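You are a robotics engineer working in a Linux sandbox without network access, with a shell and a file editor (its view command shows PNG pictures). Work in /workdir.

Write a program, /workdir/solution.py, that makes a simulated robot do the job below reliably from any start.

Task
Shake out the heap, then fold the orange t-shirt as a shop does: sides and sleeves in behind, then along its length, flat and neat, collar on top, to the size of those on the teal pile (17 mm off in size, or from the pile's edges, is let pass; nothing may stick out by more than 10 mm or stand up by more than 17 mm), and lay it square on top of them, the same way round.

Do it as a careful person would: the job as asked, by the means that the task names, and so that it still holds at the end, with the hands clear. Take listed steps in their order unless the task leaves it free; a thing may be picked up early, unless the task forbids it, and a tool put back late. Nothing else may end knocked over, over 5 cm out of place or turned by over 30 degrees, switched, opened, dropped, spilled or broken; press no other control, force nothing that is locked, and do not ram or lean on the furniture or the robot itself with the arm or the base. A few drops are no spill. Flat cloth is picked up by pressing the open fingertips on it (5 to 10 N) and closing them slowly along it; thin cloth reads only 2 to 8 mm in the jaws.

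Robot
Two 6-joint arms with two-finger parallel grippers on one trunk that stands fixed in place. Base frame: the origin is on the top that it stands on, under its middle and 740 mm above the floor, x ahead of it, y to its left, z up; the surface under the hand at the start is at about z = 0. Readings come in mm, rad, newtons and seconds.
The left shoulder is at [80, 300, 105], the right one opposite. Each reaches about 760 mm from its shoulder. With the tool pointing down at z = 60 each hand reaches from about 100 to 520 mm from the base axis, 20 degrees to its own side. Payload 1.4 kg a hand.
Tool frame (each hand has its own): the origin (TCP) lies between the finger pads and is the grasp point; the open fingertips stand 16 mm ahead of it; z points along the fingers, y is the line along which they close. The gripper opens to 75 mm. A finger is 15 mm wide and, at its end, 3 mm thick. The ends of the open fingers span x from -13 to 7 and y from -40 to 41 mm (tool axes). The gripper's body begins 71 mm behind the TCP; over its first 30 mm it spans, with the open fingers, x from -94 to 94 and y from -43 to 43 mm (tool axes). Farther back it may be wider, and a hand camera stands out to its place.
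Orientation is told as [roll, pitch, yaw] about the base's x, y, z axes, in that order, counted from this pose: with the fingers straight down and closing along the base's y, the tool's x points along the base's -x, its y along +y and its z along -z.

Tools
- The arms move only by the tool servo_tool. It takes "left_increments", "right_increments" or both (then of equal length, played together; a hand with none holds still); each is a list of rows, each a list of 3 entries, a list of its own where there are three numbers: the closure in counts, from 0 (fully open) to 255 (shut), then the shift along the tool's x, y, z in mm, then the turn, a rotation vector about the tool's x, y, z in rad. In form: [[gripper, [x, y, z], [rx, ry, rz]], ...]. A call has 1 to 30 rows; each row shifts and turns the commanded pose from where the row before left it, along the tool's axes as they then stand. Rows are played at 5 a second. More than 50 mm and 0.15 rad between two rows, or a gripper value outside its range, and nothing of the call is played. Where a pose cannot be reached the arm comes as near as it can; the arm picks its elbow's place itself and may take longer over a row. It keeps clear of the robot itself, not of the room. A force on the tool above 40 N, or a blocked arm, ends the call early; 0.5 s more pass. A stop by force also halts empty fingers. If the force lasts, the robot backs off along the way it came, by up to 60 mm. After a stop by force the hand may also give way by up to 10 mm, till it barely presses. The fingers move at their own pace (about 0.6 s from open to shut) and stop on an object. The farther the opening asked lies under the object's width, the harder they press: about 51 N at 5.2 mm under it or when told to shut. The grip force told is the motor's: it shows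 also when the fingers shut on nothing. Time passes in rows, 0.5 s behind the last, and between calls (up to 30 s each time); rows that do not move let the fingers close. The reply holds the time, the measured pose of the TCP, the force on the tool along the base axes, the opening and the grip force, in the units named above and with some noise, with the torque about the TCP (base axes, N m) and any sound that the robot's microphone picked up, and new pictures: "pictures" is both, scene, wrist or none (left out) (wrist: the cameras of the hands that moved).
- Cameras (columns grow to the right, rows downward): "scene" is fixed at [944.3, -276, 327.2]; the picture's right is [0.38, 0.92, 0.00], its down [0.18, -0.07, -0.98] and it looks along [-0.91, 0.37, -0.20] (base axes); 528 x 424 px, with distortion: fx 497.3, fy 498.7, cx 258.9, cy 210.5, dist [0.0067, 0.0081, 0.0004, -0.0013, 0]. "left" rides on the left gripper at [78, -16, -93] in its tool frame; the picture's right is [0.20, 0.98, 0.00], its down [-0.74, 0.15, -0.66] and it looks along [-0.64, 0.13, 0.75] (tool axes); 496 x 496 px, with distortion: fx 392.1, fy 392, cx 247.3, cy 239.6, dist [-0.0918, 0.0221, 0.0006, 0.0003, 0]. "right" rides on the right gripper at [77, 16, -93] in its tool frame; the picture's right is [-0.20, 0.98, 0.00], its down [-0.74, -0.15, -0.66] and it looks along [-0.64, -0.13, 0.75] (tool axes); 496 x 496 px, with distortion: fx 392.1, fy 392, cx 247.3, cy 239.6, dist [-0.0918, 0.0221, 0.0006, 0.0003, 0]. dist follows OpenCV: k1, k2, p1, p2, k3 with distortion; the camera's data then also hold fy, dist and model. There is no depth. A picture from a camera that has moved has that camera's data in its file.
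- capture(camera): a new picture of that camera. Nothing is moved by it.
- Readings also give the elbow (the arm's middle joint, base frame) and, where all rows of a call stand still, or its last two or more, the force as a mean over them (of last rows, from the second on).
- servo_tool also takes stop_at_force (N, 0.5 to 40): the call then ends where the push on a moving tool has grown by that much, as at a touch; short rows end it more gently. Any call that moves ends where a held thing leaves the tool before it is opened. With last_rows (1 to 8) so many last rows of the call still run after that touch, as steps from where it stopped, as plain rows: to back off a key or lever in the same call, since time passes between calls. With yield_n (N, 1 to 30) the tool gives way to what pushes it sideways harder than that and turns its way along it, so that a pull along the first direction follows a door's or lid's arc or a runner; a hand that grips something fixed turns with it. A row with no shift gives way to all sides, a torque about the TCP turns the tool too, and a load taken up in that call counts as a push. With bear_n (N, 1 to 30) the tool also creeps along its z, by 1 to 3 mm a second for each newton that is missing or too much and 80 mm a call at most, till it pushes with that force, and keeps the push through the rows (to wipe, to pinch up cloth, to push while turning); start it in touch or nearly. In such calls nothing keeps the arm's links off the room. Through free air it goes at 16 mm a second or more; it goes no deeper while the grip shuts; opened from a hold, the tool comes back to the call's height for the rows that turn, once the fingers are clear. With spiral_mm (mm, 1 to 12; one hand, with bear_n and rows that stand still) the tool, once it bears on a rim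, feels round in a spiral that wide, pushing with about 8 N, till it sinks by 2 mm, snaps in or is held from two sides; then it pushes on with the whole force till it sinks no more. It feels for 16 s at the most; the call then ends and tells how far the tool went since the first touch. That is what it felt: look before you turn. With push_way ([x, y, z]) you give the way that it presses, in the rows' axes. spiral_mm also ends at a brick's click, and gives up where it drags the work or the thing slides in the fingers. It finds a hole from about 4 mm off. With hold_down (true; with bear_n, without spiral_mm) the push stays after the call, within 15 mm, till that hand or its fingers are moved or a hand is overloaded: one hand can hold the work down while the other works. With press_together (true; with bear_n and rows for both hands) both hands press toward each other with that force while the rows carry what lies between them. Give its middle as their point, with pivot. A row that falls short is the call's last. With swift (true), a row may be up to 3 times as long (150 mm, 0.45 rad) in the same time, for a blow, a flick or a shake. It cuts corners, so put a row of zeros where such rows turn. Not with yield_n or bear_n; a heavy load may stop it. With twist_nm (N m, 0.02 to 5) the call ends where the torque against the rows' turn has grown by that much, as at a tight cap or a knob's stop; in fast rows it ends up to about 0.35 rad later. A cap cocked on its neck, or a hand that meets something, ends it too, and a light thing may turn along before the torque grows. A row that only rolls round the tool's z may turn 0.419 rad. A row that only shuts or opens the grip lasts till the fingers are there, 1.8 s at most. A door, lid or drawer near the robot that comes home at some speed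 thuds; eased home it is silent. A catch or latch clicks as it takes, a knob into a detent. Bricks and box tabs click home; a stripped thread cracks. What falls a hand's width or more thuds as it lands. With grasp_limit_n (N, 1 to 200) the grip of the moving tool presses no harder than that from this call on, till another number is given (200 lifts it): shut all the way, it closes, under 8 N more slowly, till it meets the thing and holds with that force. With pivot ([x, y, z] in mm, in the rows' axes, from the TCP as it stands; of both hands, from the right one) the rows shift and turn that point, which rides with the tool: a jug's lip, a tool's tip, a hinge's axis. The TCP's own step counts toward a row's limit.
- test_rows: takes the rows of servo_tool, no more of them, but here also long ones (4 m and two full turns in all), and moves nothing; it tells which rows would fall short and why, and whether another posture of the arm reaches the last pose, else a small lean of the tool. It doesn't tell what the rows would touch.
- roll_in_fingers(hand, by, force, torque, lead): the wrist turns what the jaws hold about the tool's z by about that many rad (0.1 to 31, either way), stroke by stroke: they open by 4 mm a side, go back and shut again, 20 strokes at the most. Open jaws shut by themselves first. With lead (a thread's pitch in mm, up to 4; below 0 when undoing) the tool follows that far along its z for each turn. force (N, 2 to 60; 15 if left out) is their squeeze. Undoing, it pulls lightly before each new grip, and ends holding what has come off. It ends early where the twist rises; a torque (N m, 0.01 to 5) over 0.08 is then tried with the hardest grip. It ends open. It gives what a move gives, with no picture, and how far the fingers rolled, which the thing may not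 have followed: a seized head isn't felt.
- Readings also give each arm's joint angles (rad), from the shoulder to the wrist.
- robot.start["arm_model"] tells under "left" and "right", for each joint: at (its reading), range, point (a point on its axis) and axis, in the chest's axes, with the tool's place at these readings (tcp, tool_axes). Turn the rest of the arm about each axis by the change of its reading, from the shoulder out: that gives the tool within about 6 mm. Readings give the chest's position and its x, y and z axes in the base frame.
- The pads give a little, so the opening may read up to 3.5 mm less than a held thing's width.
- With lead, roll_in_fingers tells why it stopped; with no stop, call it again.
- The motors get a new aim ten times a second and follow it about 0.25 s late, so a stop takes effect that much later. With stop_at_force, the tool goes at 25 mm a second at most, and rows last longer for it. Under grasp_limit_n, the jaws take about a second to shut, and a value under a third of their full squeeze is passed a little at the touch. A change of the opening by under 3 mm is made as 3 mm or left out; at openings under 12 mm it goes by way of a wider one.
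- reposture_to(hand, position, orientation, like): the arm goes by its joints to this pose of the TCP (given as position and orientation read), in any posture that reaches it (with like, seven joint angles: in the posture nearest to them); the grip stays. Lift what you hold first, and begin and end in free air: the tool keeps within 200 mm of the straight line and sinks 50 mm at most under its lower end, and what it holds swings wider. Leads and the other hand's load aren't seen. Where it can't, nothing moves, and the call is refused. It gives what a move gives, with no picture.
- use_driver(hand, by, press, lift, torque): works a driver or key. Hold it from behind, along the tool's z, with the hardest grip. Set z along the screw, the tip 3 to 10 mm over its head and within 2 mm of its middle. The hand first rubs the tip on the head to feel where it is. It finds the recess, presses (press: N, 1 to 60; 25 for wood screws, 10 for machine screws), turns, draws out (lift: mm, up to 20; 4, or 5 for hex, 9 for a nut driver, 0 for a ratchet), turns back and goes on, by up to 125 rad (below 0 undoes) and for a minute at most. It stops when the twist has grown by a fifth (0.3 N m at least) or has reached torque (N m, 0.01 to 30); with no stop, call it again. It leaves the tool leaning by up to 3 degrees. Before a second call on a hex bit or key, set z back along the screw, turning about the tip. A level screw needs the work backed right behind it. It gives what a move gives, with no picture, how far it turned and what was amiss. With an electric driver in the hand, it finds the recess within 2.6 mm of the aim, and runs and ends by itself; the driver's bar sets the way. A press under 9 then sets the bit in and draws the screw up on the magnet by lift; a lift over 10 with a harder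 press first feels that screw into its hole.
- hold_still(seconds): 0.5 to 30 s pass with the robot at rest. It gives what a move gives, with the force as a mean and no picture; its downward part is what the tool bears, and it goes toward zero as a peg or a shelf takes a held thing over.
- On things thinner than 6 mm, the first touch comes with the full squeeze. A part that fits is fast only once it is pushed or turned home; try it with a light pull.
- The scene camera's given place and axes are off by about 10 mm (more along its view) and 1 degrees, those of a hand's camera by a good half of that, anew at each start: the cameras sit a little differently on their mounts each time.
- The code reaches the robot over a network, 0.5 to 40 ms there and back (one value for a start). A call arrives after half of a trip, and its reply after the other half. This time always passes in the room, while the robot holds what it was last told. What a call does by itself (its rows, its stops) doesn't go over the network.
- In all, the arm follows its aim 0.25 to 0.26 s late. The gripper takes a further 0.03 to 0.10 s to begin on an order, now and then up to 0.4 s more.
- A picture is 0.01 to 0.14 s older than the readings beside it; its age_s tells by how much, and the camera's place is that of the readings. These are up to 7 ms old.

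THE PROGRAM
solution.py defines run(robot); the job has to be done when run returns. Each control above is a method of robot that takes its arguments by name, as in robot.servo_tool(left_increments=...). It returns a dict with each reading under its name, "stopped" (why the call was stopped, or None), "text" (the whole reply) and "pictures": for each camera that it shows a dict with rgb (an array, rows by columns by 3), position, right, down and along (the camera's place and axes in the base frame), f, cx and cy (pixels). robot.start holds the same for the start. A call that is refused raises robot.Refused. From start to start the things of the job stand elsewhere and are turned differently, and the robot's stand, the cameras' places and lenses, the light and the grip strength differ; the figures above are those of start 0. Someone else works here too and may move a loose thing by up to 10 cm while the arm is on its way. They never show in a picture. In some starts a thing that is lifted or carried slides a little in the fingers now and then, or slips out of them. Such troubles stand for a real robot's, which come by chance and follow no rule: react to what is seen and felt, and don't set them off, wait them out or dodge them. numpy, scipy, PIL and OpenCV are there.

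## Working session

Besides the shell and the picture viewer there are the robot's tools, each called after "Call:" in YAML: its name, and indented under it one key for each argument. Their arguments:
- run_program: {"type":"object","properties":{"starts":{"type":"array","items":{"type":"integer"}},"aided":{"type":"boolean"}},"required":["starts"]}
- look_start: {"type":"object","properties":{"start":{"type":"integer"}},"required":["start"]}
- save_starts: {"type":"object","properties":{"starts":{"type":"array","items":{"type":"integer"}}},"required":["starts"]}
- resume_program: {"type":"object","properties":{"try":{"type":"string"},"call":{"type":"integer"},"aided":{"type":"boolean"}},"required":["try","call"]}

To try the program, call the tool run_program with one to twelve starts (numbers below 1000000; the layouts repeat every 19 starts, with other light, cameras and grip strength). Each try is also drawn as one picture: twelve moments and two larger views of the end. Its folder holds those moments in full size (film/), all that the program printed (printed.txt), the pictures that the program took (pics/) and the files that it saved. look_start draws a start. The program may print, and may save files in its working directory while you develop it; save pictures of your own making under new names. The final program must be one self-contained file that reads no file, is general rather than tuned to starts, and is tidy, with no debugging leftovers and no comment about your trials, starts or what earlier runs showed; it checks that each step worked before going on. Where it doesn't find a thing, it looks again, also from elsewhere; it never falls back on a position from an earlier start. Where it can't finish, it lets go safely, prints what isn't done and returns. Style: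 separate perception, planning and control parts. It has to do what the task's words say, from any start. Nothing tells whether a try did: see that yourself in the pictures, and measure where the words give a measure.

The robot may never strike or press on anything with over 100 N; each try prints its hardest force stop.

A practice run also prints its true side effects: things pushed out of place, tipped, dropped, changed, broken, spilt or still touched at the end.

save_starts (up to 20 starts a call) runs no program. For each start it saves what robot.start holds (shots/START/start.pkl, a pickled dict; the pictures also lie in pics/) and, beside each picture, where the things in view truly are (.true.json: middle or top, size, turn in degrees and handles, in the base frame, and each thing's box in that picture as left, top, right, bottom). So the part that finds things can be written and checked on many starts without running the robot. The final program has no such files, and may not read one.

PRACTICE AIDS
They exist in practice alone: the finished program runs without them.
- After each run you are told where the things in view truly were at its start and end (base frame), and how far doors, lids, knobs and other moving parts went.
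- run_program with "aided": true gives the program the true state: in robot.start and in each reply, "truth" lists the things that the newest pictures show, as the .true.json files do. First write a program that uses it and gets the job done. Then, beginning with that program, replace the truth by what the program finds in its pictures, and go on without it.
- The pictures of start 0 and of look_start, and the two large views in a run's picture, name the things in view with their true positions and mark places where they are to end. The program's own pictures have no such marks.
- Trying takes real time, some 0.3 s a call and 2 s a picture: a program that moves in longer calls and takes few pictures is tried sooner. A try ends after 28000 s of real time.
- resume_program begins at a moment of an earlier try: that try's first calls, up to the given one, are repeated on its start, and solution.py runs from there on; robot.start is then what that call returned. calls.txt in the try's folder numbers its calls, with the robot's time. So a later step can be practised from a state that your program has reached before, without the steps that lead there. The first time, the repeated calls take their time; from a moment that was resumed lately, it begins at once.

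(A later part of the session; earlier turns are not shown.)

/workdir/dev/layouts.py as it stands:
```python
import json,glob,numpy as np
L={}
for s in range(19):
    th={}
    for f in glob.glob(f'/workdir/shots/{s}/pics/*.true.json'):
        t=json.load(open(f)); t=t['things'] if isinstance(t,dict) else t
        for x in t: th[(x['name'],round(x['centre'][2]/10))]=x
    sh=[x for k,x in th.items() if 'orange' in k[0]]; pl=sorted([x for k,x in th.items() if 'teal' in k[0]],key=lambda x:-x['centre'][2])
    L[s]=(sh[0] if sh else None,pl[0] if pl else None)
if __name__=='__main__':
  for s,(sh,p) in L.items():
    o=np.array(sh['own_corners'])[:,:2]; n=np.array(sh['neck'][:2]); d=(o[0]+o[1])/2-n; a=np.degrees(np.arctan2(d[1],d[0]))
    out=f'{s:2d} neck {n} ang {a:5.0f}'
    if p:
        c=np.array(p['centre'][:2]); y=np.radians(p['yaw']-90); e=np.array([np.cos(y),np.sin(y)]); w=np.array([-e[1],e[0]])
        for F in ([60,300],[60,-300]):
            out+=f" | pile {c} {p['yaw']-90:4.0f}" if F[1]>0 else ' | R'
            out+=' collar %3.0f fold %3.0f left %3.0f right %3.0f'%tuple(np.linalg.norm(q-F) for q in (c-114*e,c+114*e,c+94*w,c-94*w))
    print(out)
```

```bash
cd /workdir && cat src/b2_plan.py src/c_control.py src/d_survey.py
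```

```text
# ---------------------------------------------------------------- planning: postures

TOOL_X, TOOL_Y, TOOL_Z = np.eye(3)


@dataclass
class Goal:
    """A place for the fingertips, and wishes: (tool axis, way it should point, weight in mm per rad)."""
    tip: np.ndarray
    wishes: list
    opening: float = 0.0
    firm: tuple = (5.0, 5.0, 5.0)


class Body:
    """An arm at given readings as a set of balls, with how the joints move them."""
    HAND = np.array([[-44, 0, -140], [-44, 0, -90], [-60, 22, -85], [-60, -22, -85], [-20, 0, -35],
                     [30, 0, -110], [78, 0, -93], [0, 0, 5]], float)
    RADII = np.array([45, 45, 65, 54, 36, 36, 40, 50, 40, 40, 40, 45, 45, 45, 45, 35, 35, 22, 15, 30, 12.0])
    MOVED = np.arange(6) < np.array([0, 0, 0, 1, 2, 2, 2, 2, 3, 3, 3, 3, 4] + [6] * 8)[:, None]
    BASE, WRIST = slice(0, 7), slice(12, None)

    def __init__(self, arm, q):
        tcp, tool, points, axes = chain = arm.chain(q)
        rotation, shift = arm.correction(arm.posture(q, chain))
        self.tip, self.tool = rotation @ (tcp + tool @ TIP) + shift, rotation @ tool
        foot, forearm = lifted(arm.foot, 0), points[3] - points[2]
        share = np.array([[0.25], [0.5], [0.75], [1.0]])
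        self.balls = np.vstack([foot + [[0, -70, 0], [0, 70, 0], [0, 0, 35]], points[1],
                                points[1] + share * (points[2] - points[1]),
                                points[2] + share * forearm + (1 - share) * 55 * unit(cross(forearm, axes[2])),
                                points[4], tcp + self.HAND @ tool.T])
        self.heights = self.balls @ rotation[2] + shift[2]
        self.motion = cross(axes, self.balls[:, None] - points) * self.MOVED[..., None]
        self.tip_motion, self.axes = cross(axes, self.tip - points), axes


class Postures:
    """Finds joint readings that meet goals and keep clear of the robot, the table and the pile."""
    POLE = np.array([[14 - 0.084 * z, 0, z, 30] for z in range(0, 560, 40)])
    ARM_GAP, BODY_GAP, TABLE_GAP, JOINT_GAP = 38.0, 18.0, 6.0, 0.1

    def __init__(self, arms):
        self.arms, self.obstacles = arms, np.zeros((0, 4))

    def terms(self, q, bodies, goals):
        """Weighted misfits and their slopes by both arms' joints; the hard ones and the soft ones."""
        hard, soft = [], []

        def add(kind, misfit, weight, **slopes_by_hand):
            slope = np.zeros((len(misfit), 12))
            for name, block in slopes_by_hand.items():
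                slope[:, 6 * HANDS.index(name):][:, :6] = block
            kind.append(weight * np.c_[misfit, slope])

        def too_near(first, radii, second, gap):
            offset = first[:, None] - second[:, :3]
            distance = np.linalg.norm(offset, axis=2)
            short = distance - radii[:, None] - second[:, 3] - gap
            i, j = np.nonzero(short < 0)
            return i, j, short[i, j], (offset[i, j] / distance[i, j, None])[:, None]

        for hand, goal in goals.items():
            body, limits = bodies[hand], self.arms[hand].limits
            add(hard, body.tip - goal.tip, np.c_[list(goal.firm)], **{hand: body.tip_motion.T})
            for axis, way, weight in goal.wishes:
                now = body.tool @ axis
                add(soft, now - way, weight, **{hand: cross(body.axes, now).T})
            over = q[hand] - np.clip(q[hand], limits[:, 0] + self.JOINT_GAP, limits[:, 1] - self.JOINT_GAP)
            add(hard, over, 1500, **{hand: np.diag(over != 0)})
            balls, radii, motion = (part[Body.WRIST] for part in (body.balls, Body.RADII, body.motion))
            i, j, short, way = too_near(balls, radii, np.c_[body.balls, Body.RADII][Body.BASE], self.BODY_GAP)
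            add(hard, short, 3, **{hand: ((motion[i] - body.motion[j]) * way).sum(2)})
            i, _, short, way = too_near(body.balls[4:], Body.RADII[4:], self.POLE, self.BODY_GAP)
            add(hard, short, 3, **{hand: (body.motion[4:][i] * way).sum(2)})
            i, _, short, way = too_near(balls[:-1], radii[:-1], self.obstacles, self.TABLE_GAP)
            add(hard, short, 3, **{hand: (motion[i] * way).sum(2)})
            short = (body.heights - Body.RADII)[Body.WRIST][:-1] - self.TABLE_GAP
            add(hard, short[short < 0], 3, **{hand: motion[:-1][short < 0, :, 2]})
        if len(bodies) == 2:
            left, right = bodies["left"], bodies["right"]
            i, j, short, way = too_near(left.balls, Body.RADII, np.c_[right.balls, Body.RADII], self.ARM_GAP)
            add(hard, short, 3, left=(left.motion[i] * way).sum(2), right=-(right.motion[j] * way).sum(2))
        return np.vstack(hard), np.vstack([np.zeros((0, 13))] + soft)

    def solve(self, goals, start, rounds=25, stay=6.0):
        """Readings near the start that meet the goals, how far they miss (about mm), and the wishes' cost.

        Hands that have a start but no goal stand still and are kept clear of.
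        """
        q = {hand: np.array(angles, float) for hand, angles in start.items()}
        free = np.repeat([hand in goals for hand in HANDS], 6)
        bodies = {hand: Body(self.arms[hand], q[hand]) for hand in q}
        best, damping = None, 400.0
        for _ in range(rounds):
            hard, soft = self.terms(q, bodies, goals)
            drift = stay * np.concatenate([q[hand] - start[hand] for hand in HANDS if hand in goals])
            cost = hard[:, 0] @ hard[:, 0] + soft[:, 0] @ soft[:, 0] + drift @ drift
            if best is None or cost < best[0]:
                settled = best is not None and best[0] - cost < 0.01 * cost + 0.02
                best, damping = (cost, q, hard, soft, drift), damping / 3
                if settled:
                    break
            else:
                damping = damping * 6 + 300
            _, q, hard, soft, drift = best
            terms = np.vstack([hard, soft])
            slope = terms[:, 1:][:, free]
            change = np.zeros(12)
            change[free] = -np.linalg.solve(slope.T @ slope + (damping + stay ** 2) * np.eye(free.sum()),
                                            slope.T @ terms[:, 0] + stay * drift)
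            change *= min(1.0, 0.35 / max(np.abs(change).max(), 1e-9))
            q = {hand: angles + change[6 * HANDS.index(hand):][:6] for hand, angles in q.items()}
            bodies = {hand: Body(self.arms[hand], q[hand]) if hand in goals else bodies[hand] for hand in q}
        _, q, hard, soft, _ = best
        return q, np.linalg.norm(hard[:, 0]) / 3, np.linalg.norm(soft[:, 0])

    def follow(self, courses, start):
        """Paths along the hands' lists of goals, with the worst miss and the worst cost on the way."""
        paths, q, miss, cost = {hand: [] for hand in courses}, start, 0.0, 0.0
        for goals in zip(*courses.values()):
            q, this_miss, this_cost = self.solve(dict(zip(courses, goals)), q)
            miss, cost = max(miss, this_miss), max(cost, this_cost)
            for hand, goal in zip(courses, goals):
                paths[hand].append((q[hand], goal.opening))
        return paths, miss, cost

    def transit(self, ends, start, lowest):
        """Paths through free air to the end readings: evenly by the joints, bent round what is in the way."""
        paths, miss, q = {hand: [] for hand in ends}, 0.0, dict(start)
        count = int(max(np.abs(ends[hand] - start[hand]).max() for hand in ends) / 0.25) + 1
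        for left in range(count, 1, -1):
            q.update({hand: q[hand] + (ends[hand] - q[hand]) / left for hand in ends})
            tips = {hand: self.arms[hand].true_pose(q[hand])[0] for hand in ends}
            goals = {hand: Goal(lifted(tip, max(tip[2], lowest)), [], firm=(0.1, 0.1, 5.0 * (tip[2] < lowest) + 0.1))
                     for hand, tip in tips.items()}
            q, this_miss, _ = self.solve(goals, q, stay=40.0)
            miss = max(miss, this_miss)
            for hand in ends:
                paths[hand].append(q[hand])
        return {hand: paths[hand] + [ends[hand]] for hand in ends}, miss


@dataclass
class Grip:
    """A pinch at an edge: where the inner finger lands, and which way from it the outer one does."""
    point: np.ndarray
    outward: np.ndarray
    opening: float = 36.0
    z: float = 2.0

    def middle(self, share_open=1.0):
        return lifted(self.point + self.outward * self.opening * share_open / 2, self.z)


@dataclass
class Waypoint:
    """Where held cloth is to be, how far it has swung about the vertical, and how the fingers should point."""
    tip: np.ndarray
    swing: float = 0.0
    pointing: tuple = (0.0, 0.0, -1.0)


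def carrying(tool, line, course):
    """Goals that take cloth along a course. The line of its fold, as it lay when gripped, stays level."""
    held = tool.T @ lifted(line, 0)
    return [Goal(w.tip, [(held, lifted(heading(bearing(line) + w.swing), 0), 40), (TOOL_Z, unit(w.pointing), 10)])
            for w in course]


def plan_grips(postures, grips, line, courses, others):
    """The best readings for these grips, from which the courses can be followed; None if there are none."""
    best = np.inf, None
    for signs in itertools.product((1, -1), repeat=len(grips)):
        goals, q = {}, dict(others)
        for (hand, grip), sign in zip(grips.items(), signs):
            arm, across = postures.arms[hand], sign * grip.outward
            roll = wrap(bearing(across) - np.pi / 2 - bearing(grip.point - arm.foot)) * arm.axes[5, 2]
            goals[hand] = Goal(grip.middle(0.5), [(TOOL_Y, lifted(across, 0), 150), (TOOL_Z, -UP, 20)])
            q[hand] = arm.seed(grip.point, roll)
        if any(abs(q[hand][5]) > 2.5 for hand in grips):
            continue
        q, miss, cost = postures.solve(goals, q, stay=1.0)
        tools = {hand: postures.arms[hand].true_pose(q[hand])[1] for hand in grips}
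        total = 10 * miss + cost + 300 * max(abs(tool[2, 1]) for tool in tools.values())
        if total < min(best[0], 200):
            _, miss, cost = postures.follow({hand: carrying(tools[hand], line, courses[hand]) for hand in grips}, q)
            total += 10 * miss + cost
            if total < best[0]:
                best = total, {hand: q[hand] for hand in grips}
    return best
# ---------------------------------------------------------------- control

def closure(opening):
    return int(np.clip(round(255 * (1 - opening / FULL_OPEN)), 0, 255))


class Driver:
    """Moves the arms along paths given in true coordinates, and keeps what they report.

    A path is a list of (joint readings, opening in mm), one for each row.
    """
    ROW_MM, ROW_RAD = 48.0, 0.145

    def __init__(self, robot):
        self.robot, self.reply = robot, robot.start
        chest = np.array(self.reply["chest position"])
        self.arms = {hand: Arm(self.reply["arm_model"][hand], chest) for hand in HANDS}
        self.postures, self.aim, self.told = Postures(self.arms), {}, {}
        self.opening = {hand: FULL_OPEN for hand in HANDS}
        for hand in HANDS:
            self.take_up(hand)

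    def joints(self, hand):
        return np.array(self.reply[hand + "_joint angles"])[Arm.JOINTS]

    def pose(self, hand):
        return self.arms[hand].true_pose(self.joints(hand))

    def aimed(self, hand):
        return self.arms[hand].true_pose(self.aim[hand])

    def width(self, hand):
        return self.reply[hand + "_gripper_width"]

    def take_up(self, hand):
        """Count the next rows from where the hand stands."""
        self.aim[hand] = self.joints(hand)
        self.told[hand] = self.arms[hand].chain(self.aim[hand])[:2]

    def rows_between(self, hand, first, second, pace=1.0):
        (p0, r0), (p1, r1) = (self.arms[hand].chain(q)[:2] for q in (first, second))
        return max(np.linalg.norm(p1 - p0) / self.ROW_MM, np.linalg.norm(turn_between(r0, r1)) / self.ROW_RAD) / pace

    def play(self, paths, pictures="none", swift=False, **options):
        """Play the hands' paths together. Returns whether they were played to the end as asked."""
        count = max(len(path) for path in paths.values())
        paths = {hand: path + path[-1:] * (count - len(path)) for hand, path in paths.items()}
        last, steps = dict(self.aim), []
        for k in range(count):
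            need = max(self.rows_between(hand, last[hand], path[k][0], 3 if swift else 1)
                       for hand, path in paths.items())
            for share in np.linspace(0, 1, 2 if need <= 1 else int(need * 1.15) + 2)[1:]:
                steps.append({hand: (last[hand] + share * (path[k][0] - last[hand]), path[k][1])
                              for hand, path in paths.items()})
            last.update({hand: path[k][0] for hand, path in paths.items()})
        if swift:
            options["swift"] = True
        for first in range(0, len(steps), 30):
            rows = {hand + "_increments": [self.row(hand, *step[hand]) for step in steps[first:first + 30]]
                    for hand in paths}
            self.reply = self.robot.servo_tool(pictures=pictures if first + 30 >= len(steps) else "none",
                                               **rows, **options)
            short = [hand for hand in paths if hand + " hand out of reach" in self.reply["text"]]
            if short or self.reply["stopped"]:
                for hand in paths if self.reply["stopped"] else short:
                    self.take_up(hand)
                return False
        return True

    def row(self, hand, q, opening):
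        (p0, r0), (p1, r1) = self.told[hand], self.arms[hand].chain(q)[:2]
        self.told[hand], self.aim[hand], self.opening[hand] = (p1, r1), q, opening
        return [closure(opening), (r0.T @ (p1 - p0)).tolist(), (r0.T @ turn_between(r0, r1)).tolist()]

    def travel(self, ends, openings=None, lowest=75.0, pictures="none"):
        """Take empty hands through free air to these readings."""
        routes, _ = self.postures.transit(ends, self.aim, lowest)
        count = len(next(iter(routes.values())))
        paths, last = {hand: [] for hand in ends}, dict(self.aim)
        for k in range(count):
            rows = int(max(self.rows_between(hand, last[hand], routes[hand][k], 2) for hand in ends)) + 1
            for hand in ends:
                opening = (openings or self.opening)[hand]
                paths[hand] += [(q, opening) for q in np.linspace(last[hand], routes[hand][k], rows + 1)[1:]]
                last[hand] = routes[hand][k]
        return self.play({hand: path + path[-1:] * (1 if pictures == "none" else 2) for hand, path in paths.items()},
                         pictures, swift=True)

    def follow(self, courses, pictures="none", **options):
        """Take the hands along lists of goals."""
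        paths, miss, _ = self.postures.follow(courses, self.aim)
        return self.play(paths, pictures, **options) and miss < 8

    def straight(self, hand, tip, rows, opening=None):
        """Goals along a straight line, with the tool as it stands."""
        start, tool = self.aimed(hand)
        wishes = [(TOOL_Y, tool[:, 1], 100), (TOOL_Z, tool[:, 2], 30)]
        return [Goal(place, wishes, self.opening[hand] if opening is None else opening)
                for place in np.linspace(start, tip, rows + 1)[1:]]

    def still(self, hand, rows=1, opening=None):
        return [(self.aim[hand], self.opening[hand] if opening is None else opening)] * rows


class Eyes:
    """Aims the hand cameras and takes views."""
    WRISTS = {1: (1.45, 1.2, 1.9), -1: (1.45, 1.94, -1.9)}     # rolled either way, the camera looks down
    FREE_RAY = np.array([0.0, -0.25, 1.0])                      # the middle of what the fingers leave free
    PARK = np.array([-0.45, -0.15, 1.6, 1.4, 1.57, 0.0])

    def __init__(self, driver):
        self.driver, self.mount, self.fingers = driver, {}, {}
        for hand in HANDS:
            place, axes = View(driver.reply["pictures"][hand]).given
            tcp, tool = driver.told[hand]
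            self.mount[hand] = tool.T @ (place - tcp) - TIP, tool.T @ axes

    def posture_for(self, hand, target, roll, height=410.0):
        """Joint readings from which the hand's camera looks down on the target."""
        arm = self.driver.arms[hand]
        place, axes = self.mount[hand]

        def misfit(q):
            tip, tool = arm.true_pose(np.r_[q, self.WRISTS[roll]])
            eye, ray = tip + tool @ place, tool @ axes @ self.FREE_RAY
            hit = eye[:2] - ray[:2] * eye[2] / min(ray[2], -0.2)
            return np.r_[hit - target, 2 * (eye[2] - height), 3000 * min(0.0, q[1] + 0.42), 3000 * max(0.0, q[1] - 0.45)]

        q = np.array([bearing(target - arm.foot) * arm.axes[0, 2] - 0.35 * roll, -0.2, 1.5])
        for _ in range(12):
            residual, jacobian = slopes(misfit, q)
            q = q - np.clip(np.linalg.lstsq(jacobian, residual, rcond=None)[0], -0.25, 0.25)
        return np.r_[q, self.WRISTS[roll]]

    def park(self, *hands):
        self.driver.travel({hand: self.PARK for hand in hands}, dict.fromkeys(hands, FULL_OPEN))

    def look_from(self, postures):
        """Move the given hands to these joint readings and take their cameras' views."""
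        driver = self.driver
        if not driver.travel(postures, dict.fromkeys(postures, FULL_OPEN), pictures="wrist"):
            driver.play({hand: driver.still(hand, 2, FULL_OPEN) for hand in postures}, "wrist")
        return [self.view(hand) for hand in postures]

    def view(self, hand):
        driver = self.driver
        view = View(driver.reply["pictures"][hand], driver.arms[hand], driver.joints(hand))
        if hand in self.fingers:
            view.labels[self.fingers[hand]] = HIDDEN
        for other in HANDS:
            tcp, _, points, _ = driver.arms[other].chain(driver.joints(other))
            foot = lifted(points[0], 0)
            view.hide_links([foot, *points[1:3]] if other == hand else [foot, *points[1:], tcp])
        return view

    def look_at(self, hand, target, roll=None, height=410.0):
        if roll is None:
            roll = 1 if self.driver.aim[hand][5] > 0 else -1
        return self.look_from({hand: self.posture_for(hand, np.asarray(target), roll, height)})[0]


def survey(driver, eyes):
    """Look over the table, find the flat shirt, and calibrate both arms on it."""
    arms, views = driver.arms, []
    eyes.park(*HANDS)
    for swing in (-0.9, -0.35, 0.1):
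        views += eyes.look_from({hand: np.r_[swing, -0.2, 1.45, Eyes.WRISTS[1]] for hand in HANDS})
    for hand, other in (HANDS, HANDS[::-1]):
        driver.travel({other: np.r_[-0.6, -0.2, 1.45, Eyes.WRISTS[1]]})
        views += eyes.look_from({hand: np.r_[0.6, -0.2, 1.45, Eyes.WRISTS[1]]})
    shirt, agreement = match_pattern(whole_table(views, CLOTH_Z))
    if shirt is None:
        raise Trouble("no orange shirt was found")
    corners = shirt.world([[410, 140], [410, -140], [120, 190], [120, -190]])
    for hand, other in (HANDS[::-1], HANDS):
        arm = arms[hand]
        eyes.park(other)
        reach = np.linalg.norm(corners - arm.foot, axis=1)
        for roll in (1, -1):
            for k in np.argsort(reach * -roll):
                if 230 < reach[k] < 700:
                    views.append(eyes.look_at(hand, corners[k], roll))
        for k in np.argsort(np.abs(reach - 440))[:2]:
            out = unit(corners[k] - arm.foot)
            tip = arm.foot + out * np.clip(reach[k] - 20, 260, 500)
            goal = Goal(lifted(tip, 130), [(TOOL_Y, cross(UP, lifted(out, 0)), 50), (TOOL_Z, unit(lifted(0.42 * out, -1)), 50)])
            q, miss, _ = driver.postures.solve({hand: goal}, {hand: arm.seed(tip, 0.0)}, stay=1.0)
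            if miss < 2 and reach[k] < 640:
                views += eyes.look_from(q)
    eyes.park(*HANDS)
    tips = {}
    for hand in HANDS:
        own = [view for view in views if view.arm is arms[hand]]
        mask, tips[hand] = find_fingers(own)
        eyes.fingers[hand] = grown(mask, 3)
        for view in own:
            view.labels[eyes.fingers[hand]] = HIDDEN
    shirt, misfit = calibrate(arms, views, tips, shirt)
    return shirt, misfit, agreement, views
```

```bash
cd /workdir && cat src/x_dev.py dev/prim2.py dev/prim3.py dev/prim4.py dev/prim5.py dev/e13.py dev/e14.py dev/mk.sh
```

```text
import pickle, time, os, sys
np.set_printoptions(precision=1, suppress=True, linewidth=200)
T0 = time.time()
LOG = open('log.txt', 'w')
def say(*a):
    print(*a, file=LOG, flush=True)
def things(reply, name='orange'):
    t = reply.get('truth') or []
    t = t['things'] if isinstance(t, dict) else t
    return [x for x in t if name in x['name']]
_play = Driver.play
NCALL = [0]
def play(self, paths, *a, **k):
    ok = _play(self, paths, *a, **k)
    r = self.reply
    for h in paths:
        p, R = self.pose(h); c, _ = self.aimed(h)
        say(f"  [{NCALL[0]}] {sys._getframe(1).f_code.co_name + '<' + sys._getframe(2).f_code.co_name:18s} t={r['clock']:.1f} real={time.time()-T0:.0f} {h[0]} aim{c} off{p-c} z{np.round(R[:,2]*100).astype(int)} F{np.array(r[h+'_wrist_force'])} w={r[h+'_gripper_width']}", '' if ok else 'FAIL %s %s' % (r['stopped'], [x for x in r['text'].split('\n') if 'reach' in x]))
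    return ok
Driver.play = play
class Counted:
    def __init__(s, r): s.r = r; s.start = r.start; s.Refused = r.Refused
    def __getattr__(s, n):
        def f(*a, **k):
            NCALL[0] += 1
            return getattr(s.r, n)(*a, **k)
        return f
def tell(d, frame, tag):
    for x in things(d.reply):
        say(tag, 'own', np.c_[frame.local(np.array(x['own_corners'])), np.array(x['own_corners'])[:, 2]].round().astype(int).tolist(), 'neck', frame.local(x['neck']).round(), 'top', x['top_z'], 'open', x['lies_open'], {k: v for k, v in x.items() if k not in ('own_corners', 'neck', 'top_z', 'lies_open', 'corners', 'centre', 'name', 'box')})
def draw(views, frame, name, z=8, ur=(-60, 500), vr=(-300, 300)):
    t = TopView(views, frame, ur, vr, z, 1.0); im = t.rgb.copy()
    for v in (-94.5, 94.5): im[::6, int(v - vr[0])] = (0, 0, 255)
    for u in (0, 217, 434):
        if ur[0] < u < ur[1]: im[int(u - ur[0]), ::6] = (0, 0, 255)
    cv2.imwrite(name + '.png', im[..., ::-1])
import re
START = int(re.findall(r'start(\d+)', os.getcwd())[-1]) if 'start' in os.getcwd() else -1
def setup(robot):
    f = f'/workdir/cache/{START}.pkl'
    r = Counted(robot)
    if os.path.exists(f):
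        s, e, sh, fingers = pickle.load(open(f, 'rb'))
        now = robot.start; r.start = s
        d = Driver(r); eyes = Eyes(d); d.reply = now; eyes.fingers = fingers
        for h in HANDS: d.arms[h].errors = e[h]; d.take_up(h); d.opening[h] = 75. if d.width(h) > 20 else 0.
        shirt = Frame(*sh)
        if now['clock'] == 0: eyes.park(*HANDS)
    else:
        d = Driver(r); eyes = Eyes(d)
        shirt, misfit, agree, views = survey(d, eyes)
        pickle.dump((robot.start, {h: d.arms[h].errors for h in HANDS}, (shirt.origin, shirt.angle), eyes.fingers), open(f, 'wb'))
    return d, eyes, shirt
def snap(d, name, *cams):
    for c in cams:
        cv2.imwrite(f'{name}_{c}.png', d.robot.capture(camera=c)['pictures'][c]['rgb'][..., ::-1])
def overview(d, eyes, shirt, name, z=8):
    V = []
    for h, pts in (('left', [(110, 90), (340, 90)]), ('right', [(110, -90), (340, -90)])):
        for p in pts: V.append(eyes.look_at(h, shirt.world(p), 1))
        eyes.park(h)
    draw(V, shirt, name, z); tell(d, shirt, name)
    return V
LINE = 94.5
def hover(d, eyes, h, g, q, z=55):
    tool = d.arms[h].true_pose(q[h])[1]
    wishes = [(TOOL_Y, unit(tool[:, 1] * [1, 1, 0]), 200), (TOOL_Z, tool[:, 2], 30)]
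    above, _, _ = d.postures.solve({h: Goal(g.middle() + z * UP, wishes)}, {**d.aim, **q})
    return eyes.look_from({h: above[h]})[0]
def pinch(d, grips, q, force=7., rows=6, lead=8.):
    P = d.postures
    tools = {h: d.arms[h].true_pose(q[h])[1] for h in grips}
    wishes = {h: [(TOOL_Y, unit(tools[h][:, 1] * [1, 1, 0]), 200), (TOOL_Z, tools[h][:, 2], 30)] for h in grips}
    ok = d.follow({h: [Goal(g.middle() + z * UP, wishes[h], g.opening) for z in (50, 35, 14)] for h, g in grips.items()})
    fix = {h: 0.7 * (g.middle() - d.pose(h)[0]) * [1, 1, 0] for h, g in grips.items()}
    shares = np.r_[1, np.linspace(1, 0, rows + 1)[1:], 0]
    paths, miss, _ = P.follow({h: [Goal(g.middle(s) + fix[h] - lifted(g.outward * lead * (s < 1), 0), wishes[h], g.opening * s) for s in shares] for h, g in grips.items()}, d.aim)
    press = {h: [(d.arms[h].pressing(x, force), w) for x, w in paths[h]] for h in grips}
    ok &= d.play({h: paths[h][:1] + press[h][:1] * 2 for h in grips}, 'wrist')
    landed = {}
    for h, g in grips.items():
        tip, tool = d.pose(h)
        landed[h] = tip[:2] - g.outward * d.width(h) / 2
        e = landed[h] - g.point
        say('   landed', h, 'out', round(e @ g.outward, 1), 'side', round(cross(lifted(g.outward, 0), lifted(e, 0))[2], 1), 'tipz', round(tip[2], 1), 'level', round(tool[2, 1], 3))
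    ok &= d.play({h: press[h][1:] for h in grips}, 'wrist')
    shift = {h: d.pose(h)[0][:2] - landed[h] for h in grips}
    say('   shift', shift, 'miss', miss, ok, [d.width(h) for h in grips])
    return landed, shift
def arc(start, end, H, swing, toward, lean, k, z0=4, z1=14, bulge=np.zeros(2)):
    out = []
    for s in np.linspace(0, 1, k + 1)[1:]:
        t = np.pi * s; a = (1 - np.cos(t)) / 2
        out.append(Waypoint(lifted(start + a * (end - start) + bulge * np.sin(t), z0 + (z1 - z0) * s + H * np.sin(t)), swing * a, lifted(np.tan(lean * s) * toward, -1)))
    return out
def carrying(tool, line, course):
    held = tool.T @ lifted(line, 0)
    return [Goal(w.tip, [(held, lifted(heading(bearing(line) + w.swing), 0), 40), (TOOL_Z, unit(w.pointing), 20)]) for w in course]
def fold_part(d, eyes, shirt, sg, h, name, g, n, anchor, radius, span=36, H=45, lean=.7, du=0., dv=0., bulge=0., back=(30, 15), look=True, z1=14):
    m = np.array([1, sg]); g, n, anchor = np.array(g, float) * m, unit(n) * m, np.array(anchor, float) * m
    part = shirt
    if look:
        V = [eyes.look_at(h, shirt.world(anchor - [0, 30 * sg]), 1)]
        part, agree = find_part(V, shirt, anchor, radius, 70, .7); draw(V, shirt, name + '_before')
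        say(name, 'part', shirt.local(part.world(anchor)) - anchor, round(part.angle - shirt.angle, 2), round(agree, 2))
    line = n if abs(n[0]) > abs(n[1]) else np.array([n[1], -n[0]])
    def plan(part, uv, start, k):
        end = shirt.world([uv[0] + du, sg * (2 * LINE + 10 + dv) - uv[1]])
        swing = wrap(bearing((line * [1, -1]) @ shirt.axes) - bearing(line @ part.axes))
        return arc(start, end, H, swing, sg * ((n * [-1, 1] * sg if abs(n[1]) > .7 else [0, 1]) @ shirt.axes), lean, k, z1=z1, bulge=bulge * shirt.axes[0])
    def grip(part):
        G = Grip(part.world(g), n @ part.axes, span)
        cost, q = plan_grips(d.postures, {h: G}, line @ part.axes, {h: plan(part, g, G.point, 5)}, d.aim)
        say(name, 'plan cost', cost)
        if q is None: raise Trouble('no plan')
        return G, q
    G, q = grip(part)
    v = hover(d, eyes, h, G, q)
    near, agree = find_part([v], part, anchor, radius, 14, .12, cell=1.0)
    say(name, 'near', part.local(near.world(anchor)) - anchor, round(near.angle - part.angle, 2), round(agree, 2))
    if agree > .2:
        part = near; G = Grip(part.world(g), n @ part.axes, span)
    landed, shift = pinch(d, {h: G}, q); tell(d, shirt, name + ' pinched'); w = d.width(h)
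    course = plan(part, part.local(landed[h]), d.pose(h)[0][:2], 14)
    C = carrying(d.pose(h)[1], line @ part.axes, course)
    d.follow({h: C[:7]}, 'wrist'); tell(d, shirt, name + ' top')
    d.follow({h: C[7:]}, 'wrist'); tell(d, shirt, name + ' over'); w = (w, d.width(h))
    d.play({h: d.still(h, 2, 26)})
    away = -unit(np.array(course[-1].pointing)[:2]) if lean else -sg * shirt.axes[1]
    p = d.aimed(h)[0] + lifted(back[0] * away, back[1])
    d.follow({h: d.straight(h, p, 3) + d.straight(h, p + 45 * UP, 1)}, 'wrist'); tell(d, shirt, name + ' left')
    return w
def label(name, txt):
    im = cv2.imread(name + '.png')
    for k, t in enumerate(txt.split('|')): cv2.putText(im, t, (5, 500 + 25 * k), 0, 0.7, (255, 0, 0), 2)
    cv2.imwrite(name + '.png', im)
def widths(V, frame, z=8, us=(20, 60, 120, 200, 280, 350, 420)):
    t = TopView(V, frame, (-60, 500), (-300, 300), z, 2.0); b = t.blob(ORANGE)
    return [(int(t.v[b[int((u + 60) / 2)]].min()), int(t.v[b[int((u + 60) / 2)]].max())) if b[int((u + 60) / 2)].any() else None for u in us]
def stand(d, h, p, across, z, opening):
    g = Grip(np.array(p) - across * opening / 4, across, opening, z)
    cost, q = plan_grips(d.postures, {h: g}, across, {h: [Waypoint(g.middle(.5))]}, d.aim)
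    tool = d.arms[h].true_pose(q[h])[1]
    return q, [(TOOL_Y, unit(tool[:, 1] * [1, 1, 0]), 200), (TOOL_Z, tool[:, 2], 30)]
def pat(d, h, points, across, force=8., opening=40., z=6, high=50):
    q, wishes = stand(d, h, points[0], across, z, opening)
    a, _, _ = d.postures.solve({h: Goal(lifted(points[0], high + 20), wishes)}, {**d.aim, **q})
    d.travel({h: a[h]}, {h: opening})
    for p in points:
        paths, _, _ = d.postures.follow({h: [Goal(lifted(p, k), wishes, opening) for k in (high, z + 15, z)]}, d.aim)
        P = paths[h]
        d.play({h: P + [(d.arms[h].pressing(P[-1][0], force), opening)] * 2})
        d.play({h: P[::-1][1:]})
def slide(d, h, a, b, across, force=4., opening=70., z=8, swing=0., n=10):
    q, wishes = stand(d, h, a, across, z, opening)
    top, _, _ = d.postures.solve({h: Goal(lifted(a, z + 70), wishes)}, {**d.aim, **q})
    d.travel({h: top[h]}, {h: opening})
    d.follow({h: [Goal(lifted(a, z + k), wishes, opening) for k in (45, 20)]})
    G = [Goal(lifted(a + t * (b - a), z), [(TOOL_Y, turn(UP * swing * t) @ wishes[0][1], 200), wishes[1]], opening) for t in np.r_[0, 0, np.linspace(0, 1, n + 1), 1]]
    paths, _, _ = d.postures.follow({h: G}, d.aim)
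    d.play({h: [(d.arms[h].pressing(x, force), w) for x, w in paths[h]]}, 'both')
    d.follow({h: d.straight(h, d.pose(h)[0] + 70 * UP, 3)}, 'both')
def status(d, f, tag):
    x = things(d.robot.capture(camera='scene'))[0]
    say(tag, 'top', x['top_z'], 'mean', x['centre'][2], 'centre', f.local(x['centre']).round(), 'neck', f.local(x['neck']).round(), 'own', np.c_[f.local(np.array(x['own_corners'])), np.array(x['own_corners'])[:, 2]].round().astype(int).tolist())
def measure(V, frame, z=10):
    t = TopView(V, frame, (-100, 520), (-250, 250), z, 2.0); b = t.blob(ORANGE)
    rows = np.nonzero(b.sum(1) > 25)[0]; rows = rows[len(rows) // 8: -len(rows) // 8]
    mid = np.array([t.v[b[r]][[0, -1]].mean() for r in rows]); k, c = np.polyfit(t.u[rows], mid, 1)
    f = Frame(frame.world([0, c]), frame.angle + np.arctan(k)); p = f.local(frame.world(t.uv[b]))
    u0, u1 = np.percentile(p[:, 0], [.1, 99.5]); w = np.median(b[rows].sum(1)) * 2
    return Frame(f.world([u0, 0]), f.angle), u1 - u0, w
def pile_truth(d):
    x = max(things(d.robot.capture(camera='scene'), 'teal') or things(d.robot.start, 'teal'), key=lambda x: x['centre'][2])
    a = np.radians(x['yaw'] - 90)
    return Frame(np.array(x['centre'][:2]) - 114.5 * heading(a), a)
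def grab(d, eyes, grips, line, courses, force=7.):
    cost, q = plan_grips(d.postures, grips, line, courses, d.aim); say('plan cost', cost)
    if q is None: raise Trouble('no plan')
    above = {}
    for h, g in grips.items():
        tool = d.arms[h].true_pose(q[h])[1]
        above[h] = Goal(g.middle() + 65 * UP, [(TOOL_Y, unit(tool[:, 1] * [1, 1, 0]), 200), (TOOL_Z, tool[:, 2], 30)])
    a, _, _ = d.postures.solve(above, {**d.aim, **q})
    d.travel({h: a[h] for h in grips}, {h: g.opening for h, g in grips.items()})
    return pinch(d, grips, q, force)
def hem_up(d, eyes, f, L, jobs, H=130, lean=.5):
    grips = {h: Grip(f.world([L - 7 - 38, v]), f.axes[0], 38, 4) for h, v in jobs.items()}
    def course(h, uv, start, k): return arc(start, f.world([2 * 229 - 15 - uv[0], uv[1]]), H, 0, f.axes[0], lean, k, z0=6, z1=30)
    landed, shift = grab(d, eyes, grips, f.axes[1], {h: course(h, f.local(g.point), g.point, 5) for h, g in grips.items()})
    tell(d, f, 'hem pinched')
    C = {h: carrying(d.pose(h)[1], f.axes[1], course(h, f.local(landed[h]), d.pose(h)[0][:2], 20)) for h in jobs}
    d.follow({h: c[:10] for h, c in C.items()}, 'both'); tell(d, f, 'hem top')
    d.follow({h: c[10:] for h, c in C.items()}, 'both'); tell(d, f, 'hem over')
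    d.play({h: d.still(h, 2, 28) for h in jobs})
    d.follow({h: d.straight(h, d.aimed(h)[0] + lifted(-25 * f.axes[0], 20), 3) + d.straight(h, d.aimed(h)[0] + lifted(-25 * f.axes[0], 70), 1) for h in jobs}, 'both')
    eyes.park(*jobs)
def fold_side(d, eyes, shirt, sg, h, name, at=.35, span=36, margin=6, H=80, lean=.7, du1=12., du2=-8., bulge=0., line_v=LINE, z1=16, back=(30, 15), wide=26, swift=False):
    m = np.array([1, sg]); n = unit([.54, .84]) * m; anchor = np.array([125., 225]) * m
    g = (np.array([97, 261.]) + at * np.array([89, -57.])) * m - (span + margin) * n
    line = np.array([n[1], -n[0]])
    def plan(part, body, uv, start, k):
        v = sg * (2 * line_v + 10) - uv[1]
        swing = wrap(bearing((line * [1, -1]) @ body.axes) - bearing(line @ part.axes))
        c = arc(start, body.world([uv[0] + du1, v]), H, swing, (n * [-1, 1]) @ body.axes, lean, k, z1=z1 + 8, bulge=bulge * body.axes[0])
        return c + [Waypoint(lifted(body.world([uv[0] + du1 + t * (du2 - du1), v]), z1 + 8 * (1 - t)), swing, c[-1].pointing) for t in np.linspace(0, 1, k // 4 + 1)[1:]]
    G = Grip(shirt.world(g), n @ shirt.axes, span)
    cost, q = plan_grips(d.postures, {h: G}, line @ shirt.axes, {h: plan(shirt, shirt, g, G.point, 5)}, d.aim)
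    say(name, 'plan cost', cost)
    if q is None: raise Trouble('no plan')
    part, agree = find_part([hover(d, eyes, h, G, q)], shirt, anchor, 75, 24, .2, cell=1.0)
    say(name, 'near', shirt.local(part.world(anchor)) - anchor, round(part.angle - shirt.angle, 2), round(agree, 2))
    G = Grip(part.world(g), n @ part.axes, span)
    landed, shift = pinch(d, {h: G}, q); tell(d, shirt, name + ' pinched'); w = d.width(h)
    course = plan(part, Frame(shirt.origin + shift[h], shirt.angle), part.local(landed[h]), d.pose(h)[0][:2], 16)
    C = carrying(d.pose(h)[1], line @ part.axes, course)
    if swift: d.follow({h: C[1:16:2] + C[15:16] * 2}, 'wrist')
    else:
        d.follow({h: C[:16]}, 'wrist')
    tell(d, shirt, name + ' over')
    d.follow({h: C[16:]}, 'wrist'); tell(d, shirt, name + ' drawn'); w = (w, d.width(h))
    d.play({h: d.still(h, 2, wide)})
    p = d.aimed(h)[0] + lifted(-back[0] * (n * [-1, 1]) @ shirt.axes, back[1])
    d.follow({h: d.straight(h, p, 3) + d.straight(h, p + 45 * UP, 1)}, 'wrist'); tell(d, shirt, name + ' left')
    return w
def transfer(d, eyes, f, L, pile, h='left', span=44, margin=-4, H=268):
    arm = d.arms[h]
    g = Grip(f.world([L - margin - span, 0]), f.axes[0], span, 4)
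    u0 = next(u for u in range(0, 120, 5) if np.linalg.norm(pile.world([u, 0]) - arm.foot) > 205)
    sw = wrap(pile.angle - f.angle) + np.pi
    def course(start, k):
        a = f.world([L - 70, 0]) - arm.foot; b = pile.world([u0, 0]) - arm.foot
        ra, rb, ta, tb = np.linalg.norm(a), np.linalg.norm(b), bearing(a), bearing(b); s = lifted(start, 6)
        out = [Waypoint(np.r_[start + (a + arm.foot - start) * t, 6 + (H - 6) * t]) for t in np.linspace(0, 1, k + 1)[1:]]
        out += [Waypoint(lifted(arm.foot + (ra + t * (rb - ra)) * heading(ta + t * (tb - ta)), H), sw * t) for t in np.linspace(0, 1, 2 * k + 1)[1:]]
        out += [Waypoint(lifted(pile.world([u0 + 208 * (1 - np.cos(t)) * .5 + 208 * .5 * t / (np.pi / 2), 0]), 58 + (H - 58) * (1 - t / (np.pi / 2)) * .5 + (H - 58) * (1 - np.sin(t)) * .5), sw, lifted(-.5 * t * pile.axes[0], -1)) for t in np.linspace(0, np.pi / 2, k + 1)[1:]]
        return out
    grab(d, eyes, {h: g}, f.axes[1], {h: course(g.point, 3)}, 8); tell(d, f, 'fold pinched')
    C = carrying(d.pose(h)[1], f.axes[1], course(d.pose(h)[0][:2], 12))
    for k in range(8): d.follow({h: C[6 * k:6 * k + 6]}, 'both'); tell(d, pile, 'carry%d' % k)
    d.play({h: d.still(h, 2, 40)})
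    p = d.aimed(h)[0] + lifted(25 * pile.axes[0], 10)
    d.follow({h: d.straight(h, p, 3) + d.straight(h, p + 60 * UP, 1)}, 'both')
    return u0
def run(robot):
    d, eyes, shirt = setup(robot)
    plan = {2: [dict(H=80, du1=12, du2=-8), dict(H=80, du1=25, du2=-8, span=28, margin=5)],
            5: [dict(H=100, du1=12, du2=-8, span=28, margin=5), dict(H=100, du1=25, du2=-12, wide=55, back=(60, 0))],
            12: [dict(H=80, du1=0, du2=-10, bulge=25, wide=55, back=(60, 0)), dict(H=100, du1=5, du2=-15, bulge=25, span=24, margin=4)],
            21: [dict(H=80, du1=12, du2=-15, swift=True, span=24, margin=4), dict(H=100, du1=12, du2=-8, swift=True, back=(0, 15))],
            24: [dict(H=95, du1=25, du2=-15, at=.5, back=(0, 15)), dict(H=95, du1=15, du2=-15, at=.5, bulge=15, span=30, margin=3, wide=50, back=(55, 5))],
            4: [dict(H=95, du1=-5, du2=-6, bulge=35, at=.5, span=30, margin=3), dict(H=80, du1=18, du2=-20, bulge=20, at=.5, lean=0.)],
            13: [dict(H=110, du1=10, du2=-10, at=.25, span=30, margin=4, wide=50, back=(55, 0)), dict(H=95, du1=15, du2=-10, bulge=15, at=.5, swift=True, span=30, margin=4)],
            17: [dict(H=65, du1=25, du2=-12, bulge=10, span=20, margin=4), dict(H=110, du1=25, du2=-20, bulge=10, span=30, margin=4, z1=28)]}[START]
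    for sg, p in zip((1, -1), plan):
        h, name = HANDS[sg < 0], 'm%d' % (1 + (sg < 0))
        w = fold_side(d, eyes, shirt, sg, h, name, **p)
        eyes.park(h)
        V = overview(d, eyes, shirt, name)
        new = refit(V, shirt, (lambda uv: uv[:, 1] < 50) if sg > 0 else (lambda uv: np.abs(uv[:, 1]) < 58))
        say('moved', shirt.local(new.origin), round(new.angle - shirt.angle, 3)); shirt = new; draw(V, shirt, name)
        x = things(d.reply)[0]; it = [f'{k}{v}' for k, v in p.items()]
        txt = ' '.join(it[:4]) + '|' + ' '.join(it[4:]) + f"|{w} top{x['top_z']}"
        o = np.array(x['own_corners'])[[0, 3] if sg > 0 else [1, 2]]
        say('RESULT', START, name, txt, [k[sg > 0] for k in widths(V, shirt)], np.c_[shirt.local(o), o[:, 2]].round().astype(int).tolist()); label(name, txt)
def run(robot):
    d, eyes, shirt = setup(robot)
    f = Frame(shirt.world([115, -48]), shirt.angle + .48)
    V = [eyes.look_at('right', f.world([110, 0]), 1)]; eyes.park('right'); f, L, W = measure(V, f, 12); say('packet', f.origin, f.angle, L, W)
    pile = pile_truth(d)
    u0 = transfer(d, eyes, f, L, pile); say('u0', u0)
    V = [eyes.look_at('left', pile.world([114, 0]), 1)]; draw(V, pile, 'laid', 55); status(d, pile, 'laid')
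    slide(d, 'left', pile.world([u0 + 100, 0]), pile.world([90, 0]), pile.axes[1], z=50)
    V = [eyes.look_at('left', pile.world([114, 0]), 1)]; draw(V, pile, 'end', 55); status(d, pile, 'end')
#!/bin/bash
cd /workdir; cat src/a_head.py src/b_percept.py src/b2_plan.py src/c_control.py src/d_survey.py src/x_dev.py "$@" > solution.py; python3 -m py_compile solution.py; date
```

```bash
cd /workdir && ls runs/013_start2 runs/018_start13 runs/018_start13/film && cat dev/e10.py && cat dev/sheet.py dev/crop.py && python3 dev/layouts.py
```

```text
runs/013_start2:
calls.txt
film
film.png
log.txt
m1.png
m1b_before.png
m2.png
m2a_before.png
m2b_before.png
pics
printed.txt
solution.py

runs/018_start13:
calls.txt
end.png
film
film.png
laid.png
log.txt
pics
printed.txt
solution.py

runs/018_start13/film:
00_143s.png
01_160s.png
02_180s.png
03_200s.png
04_219s.png
05_229s.png
06_234s.png
07_237s.png
08_241s.png
09_246s.png
10_255s.png
11_258s.png
def run(robot):
    d, eyes, shirt = setup(robot)
    HV = dict(g=(421, 124), n=(0, 1), anchor=(425, 155), radius=60)
    HU = dict(g=(392, 153), n=(1, 0), anchor=(425, 155), radius=60)
    SC = dict(g=(100, 208), n=(.54, .84), anchor=(125, 225), radius=75)
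    SM = dict(g=(118, 197), n=(.54, .84), anchor=(125, 225), radius=75)
    SA = dict(g=(106, 241), n=(.84, -.54), anchor=(125, 225), radius=75)
    plan = {2: [[HV, SC], [SM, HV]], 5: [[HU, SC], [SC, HU]], 12: [[SC, HV], [HV, SC]], 21: [[SC, HU], [HU, SM]],
            24: [[HV, SA], [SA, HV]], 4: [[SA, HU], [HU, SM]], 13: [[HV, SM], [SM, HU]], 17: [[SM, HV], [HU, SA]]}[START]
    for sg, steps in zip((1, -1), plan):
        h, name, W = HANDS[sg < 0], 'm%d' % (1 + (sg < 0)), []
        for k, s in enumerate(steps):
            sleeve = s['radius'] > 70
            try:
                W.append(fold_part(d, eyes, shirt, sg, h, name + 'ab'[k], **s, H=(75 if k == 0 else 55) if sleeve else 35, du=8 * (sleeve and k == 0), look=k > 0 or sg < 0))
            except Trouble as e:
                say('TROUBLE', e)
        eyes.park(h)
        V = overview(d, eyes, shirt, name); x = things(d.reply)[0]
        txt = ' '.join(f"{s['g']}{s['n']}" for s in steps) + f"|{W} top{x['top_z']}"
        say('RESULT', START, name, txt, [k[sg > 0] for k in widths(V, shirt)]); label(name, txt)
import sys,glob,os
from PIL import Image,ImageDraw
def sheet(files,out='/workdir/tmp.png',cols=4,w=400):
    ims=[Image.open(f).convert('RGB') for f in files]
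    ims=[i.resize((w,int(i.height*w/i.width)),Image.LANCZOS) for i in ims]
    h=max(i.height for i in ims);rows=(len(ims)+cols-1)//cols
    W=Image.new('RGB',(w*min(cols,len(ims)),h*rows))
    for k,(i,f) in enumerate(zip(ims,files)):
        ImageDraw.Draw(i).text((3,3),os.path.basename(f)[:-4],fill=(255,255,0))
        W.paste(i,((k%cols)*w,(k//cols)*h))
    W.save(out)
if __name__=='__main__':
    sheet(sys.argv[3:],cols=int(sys.argv[1]),w=int(sys.argv[2]))
import sys, cv2, numpy as np
# crop.py COLS SCALE files: crops round the orange
cols, S, fs = int(sys.argv[1]), float(sys.argv[2]), sys.argv[3:]
T = []
for f in fs:
    im = cv2.imread(f); b, g, r = im.astype(float).transpose(2, 0, 1)
    m = ((r - b) / (r + g + b + 15) > .26) & (r > 55); m = cv2.morphologyEx(m.astype(np.uint8), cv2.MORPH_OPEN, np.ones((3, 3)))
    y, x = np.nonzero(m); cy, cx = ((y.min() + y.max()) // 2, (x.min() + x.max()) // 2) if len(y) else (212, 264)
    W = 1880 // cols; H = int(W * .62)
    c = cv2.resize(cv2.getRectSubPix(im, (int(W / S), int(H / S)), (float(cx), float(cy))), (W, H), interpolation=cv2.INTER_CUBIC)
    cv2.putText(c, f.split('/')[1][-7:] + ' ' + f.split('/')[-1][:-4], (3, 14), 0, .5, (0, 255, 255)); T.append(c)
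T += [T[0] * 0] * (-len(T) % cols)
cv2.imwrite('tmp.png', np.vstack([np.hstack(T[i:i + cols]) for i in range(0, len(T), cols)]))
 0 neck [88. 53.] ang   -12 | pile [335. 462.]  -14 collar 251 fold 408 left 391 right 262 | R collar 807 fold 830 left 904 right 717
 1 neck [ 99. -95.] ang     3 | pile [360. 358.]  -18 collar 213 fold 409 left 361 right 273 | R collar 719 fold 745 left 817 right 630
 2 neck [ 85. -32.] ang     2 | pile [337. 416.]  -14 collar 220 fold 398 left 364 right 255 | R collar 762 fold 790 left 861 right 675
 3 neck [ 256. -502.] ang    45 | pile [250.  57.]   42 collar 336 fold 321 left 215 right 402 | R collar 300 fold 513 left 445 right 383
 4 neck [ 88. -35.] ang     1 | pile [257. 483.]  -19 collar 238 fold 338 left 355 right 191 | R collar 825 fold 806 left 901 right 714
 5 neck [74.  0.] ang     2 | pile [352. 366.]    2 collar 189 fold 412 left 330 right 297 | R collar 686 fold 783 left 813 right 644
 6 neck [ 94. -74.] ang     0 | pile [396. 424.]   -1 collar 255 fold 466 left 402 right 336 | R collar 759 fold 851 left 885 right 713
 7 neck [73. 37.] ang    -5 | pile [357. 452.]  -11 collar 254 fold 429 left 399 right 285 | R collar 796 fold 837 left 901 right 716
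 8 neck [98. 29.] ang    -9 | pile [388. 449.]  -24 collar 297 fold 444 left 435 right 297 | R collar 826 fold 825 left 912 right 724
 9 neck [75. 24.] ang    -4 | pile [272. 439.]   35 collar 140 fold 367 left 268 right 273 | R collar 684 fold 860 left 831 right 713
10 neck [  95. -104.] ang     9 | pile [302. 387.]  -27 collar 197 fold 345 left 332 right 199 | R collar 752 fold 722 left 822 right 635
11 neck [ 98. -86.] ang    -0 | pile [375. 354.]   20 collar 208 fold 432 left 317 right 349 | R collar 649 fold 811 left 794 right 664
12 neck [92. 14.] ang    -6 | pile [400. 511.]  -17 collar 336 fold 483 left 475 right 335 | R collar 875 fold 898 left 973 right 786
13 neck [102. -46.] ang    -5 | pile [292. 377.]  -12 collar 157 fold 348 left 303 right 213 | R collar 711 fold 738 left 809 right 622
14 neck [ 131. -165.] ang     3 | pile [386. 287.]    8 collar 215 fold 439 left 323 right 355 | R collar 610 fold 746 left 749 right 599
15 neck [ 83. -57.] ang     4 | pile [339. 419.]   32 collar 192 fold 416 left 303 right 331 | R collar 683 fold 865 left 831 right 719
16 neck [ 354. -511.] ang    58 | pile [219.  76.]   60 collar 338 fold 250 left 193 right 362 | R collar 295 fold 522 left 430 right 407
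17 neck [79. -3.] ang     1 | pile [344. 417.]  -18 collar 232 fold 401 left 375 right 256 | R collar 772 fold 787 left 865 right 677
18 neck [ 343. -491.] ang    55 | pile [215.  96.]   41 collar 287 fold 273 left 163 right 350 | R collar 329 fold 529 left 476 right 391
```

View /workdir/start0/pics/000_scene.png

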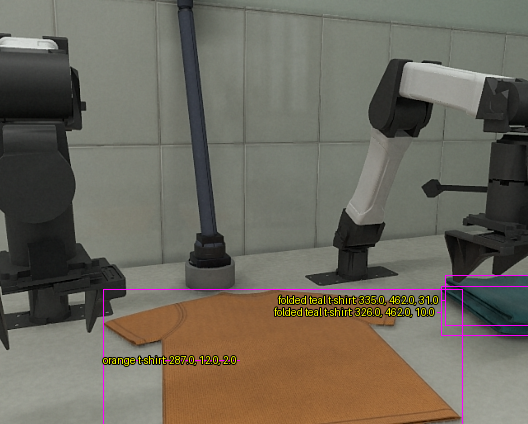

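```bash
cd /workdir && python3 dev/sheet.py 4 470 runs/013_start2/m1.png runs/013_start2/m2.png runs/013_start13/m1.png runs/013_start13/m2.png runs/013_start12/m2.png runs/013_start21/m2.png runs/013_start5/m2.png runs/013_start17/m2.png; cp tmp.png tmp1.png; grep -h RESULT runs/013_*/log.txt
```

```text
RESULT 12 m1 (100, 208)(0.54, 0.84) (421, 124)(0, 1)|[(3.1, 3.1), (4.8, 2.4)] top29.0 [88, 92, 96, 102, 106, 104, 98]
RESULT 12 m2 (421, 124)(0, 1) (100, 208)(0.54, 0.84)|[(4.4, 4.2), (4.9, 2.9)] top34.0 [-66, -104, -92, -76, -82, -112, -76]
RESULT 13 m1 (421, 124)(0, 1) (118, 197)(0.54, 0.84)|[(3.0, 3.0), (2.9, 2.9)] top26.0 [96, 100, 98, 94, 94, 94, 94]
RESULT 13 m2 (118, 197)(0.54, 0.84) (392, 153)(1, 0)|[(3.1, 3.0), (7.0, 6.7)] top45.0 [-88, -96, -96, -96, -94, -90, -58]
RESULT 17 m1 (118, 197)(0.54, 0.84) (421, 124)(0, 1)|[(3.0, 2.6), (6.6, 6.3)] top32.0 [90, 96, 104, 106, 112, 116, 126]
RESULT 17 m2 (392, 153)(1, 0) (106, 241)(0.84, -0.54)|[(3.0, 3.0), (2.6, 2.6)] top43.0 [-66, -66, -66, -66, -68, -64, -50]
RESULT 2 m1 (421, 124)(0, 1) (100, 208)(0.54, 0.84)|[(3.1, 3.1), (3.1, 3.1)] top30.0 [94, 92, 90, 88, 90, 90, 94]
RESULT 2 m2 (118, 197)(0.54, 0.84) (421, 124)(0, 1)|[(2.7, 2.7), (3.1, 3.1)] top38.0 [-94, -96, -96, -94, -94, -94, -84]
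RESULT 21 m1 (100, 208)(0.54, 0.84) (392, 153)(1, 0)|[(3.8, 3.7), (3.5, 3.4)] top34.0 [98, 102, 106, 106, 102, 84, 68]
RESULT 21 m2 (392, 153)(1, 0) (118, 197)(0.54, 0.84)|[(4.8, 4.6), (4.2, 4.0)] top34.0 [-70, -98, -92, -84, -76, -64, -46]
RESULT 24 m1 (421, 124)(0, 1) (106, 241)(0.84, -0.54)|[(3.2, 3.2), (2.9, 2.8)] top38.0 [66, 68, 68, 74, 78, 76, 76]
RESULT 24 m2 (106, 241)(0.84, -0.54) (421, 124)(0, 1)|[(2.8, 2.8), (3.6, 3.6)] top34.0 [-62, -62, -68, -82, -88, -94, -94]
RESULT 4 m1 (106, 241)(0.84, -0.54) (392, 153)(1, 0)|[(4.1, 2.6), (1.7, 1.7)] top38.0 [58, 66, 74, 82, 90, 86, 80]
RESULT 4 m2 (392, 153)(1, 0) (118, 197)(0.54, 0.84)|[(2.9, 2.6), (4.3, 4.1)] top38.0 [-90, -104, -96, -90, -84, -76, -56]
RESULT 5 m1 (392, 153)(1, 0) (100, 208)(0.54, 0.84)|[(4.6, 2.7), (4.4, 4.2)] top38.0 [86, 108, 102, 92, 86, 82, 68]
RESULT 5 m2 (100, 208)(0.54, 0.84) (392, 153)(1, 0)|[(4.6, 2.9), (4.8, 4.6)] top38.0 [-76, -86, -96, -104, -102, -82, -62]
```

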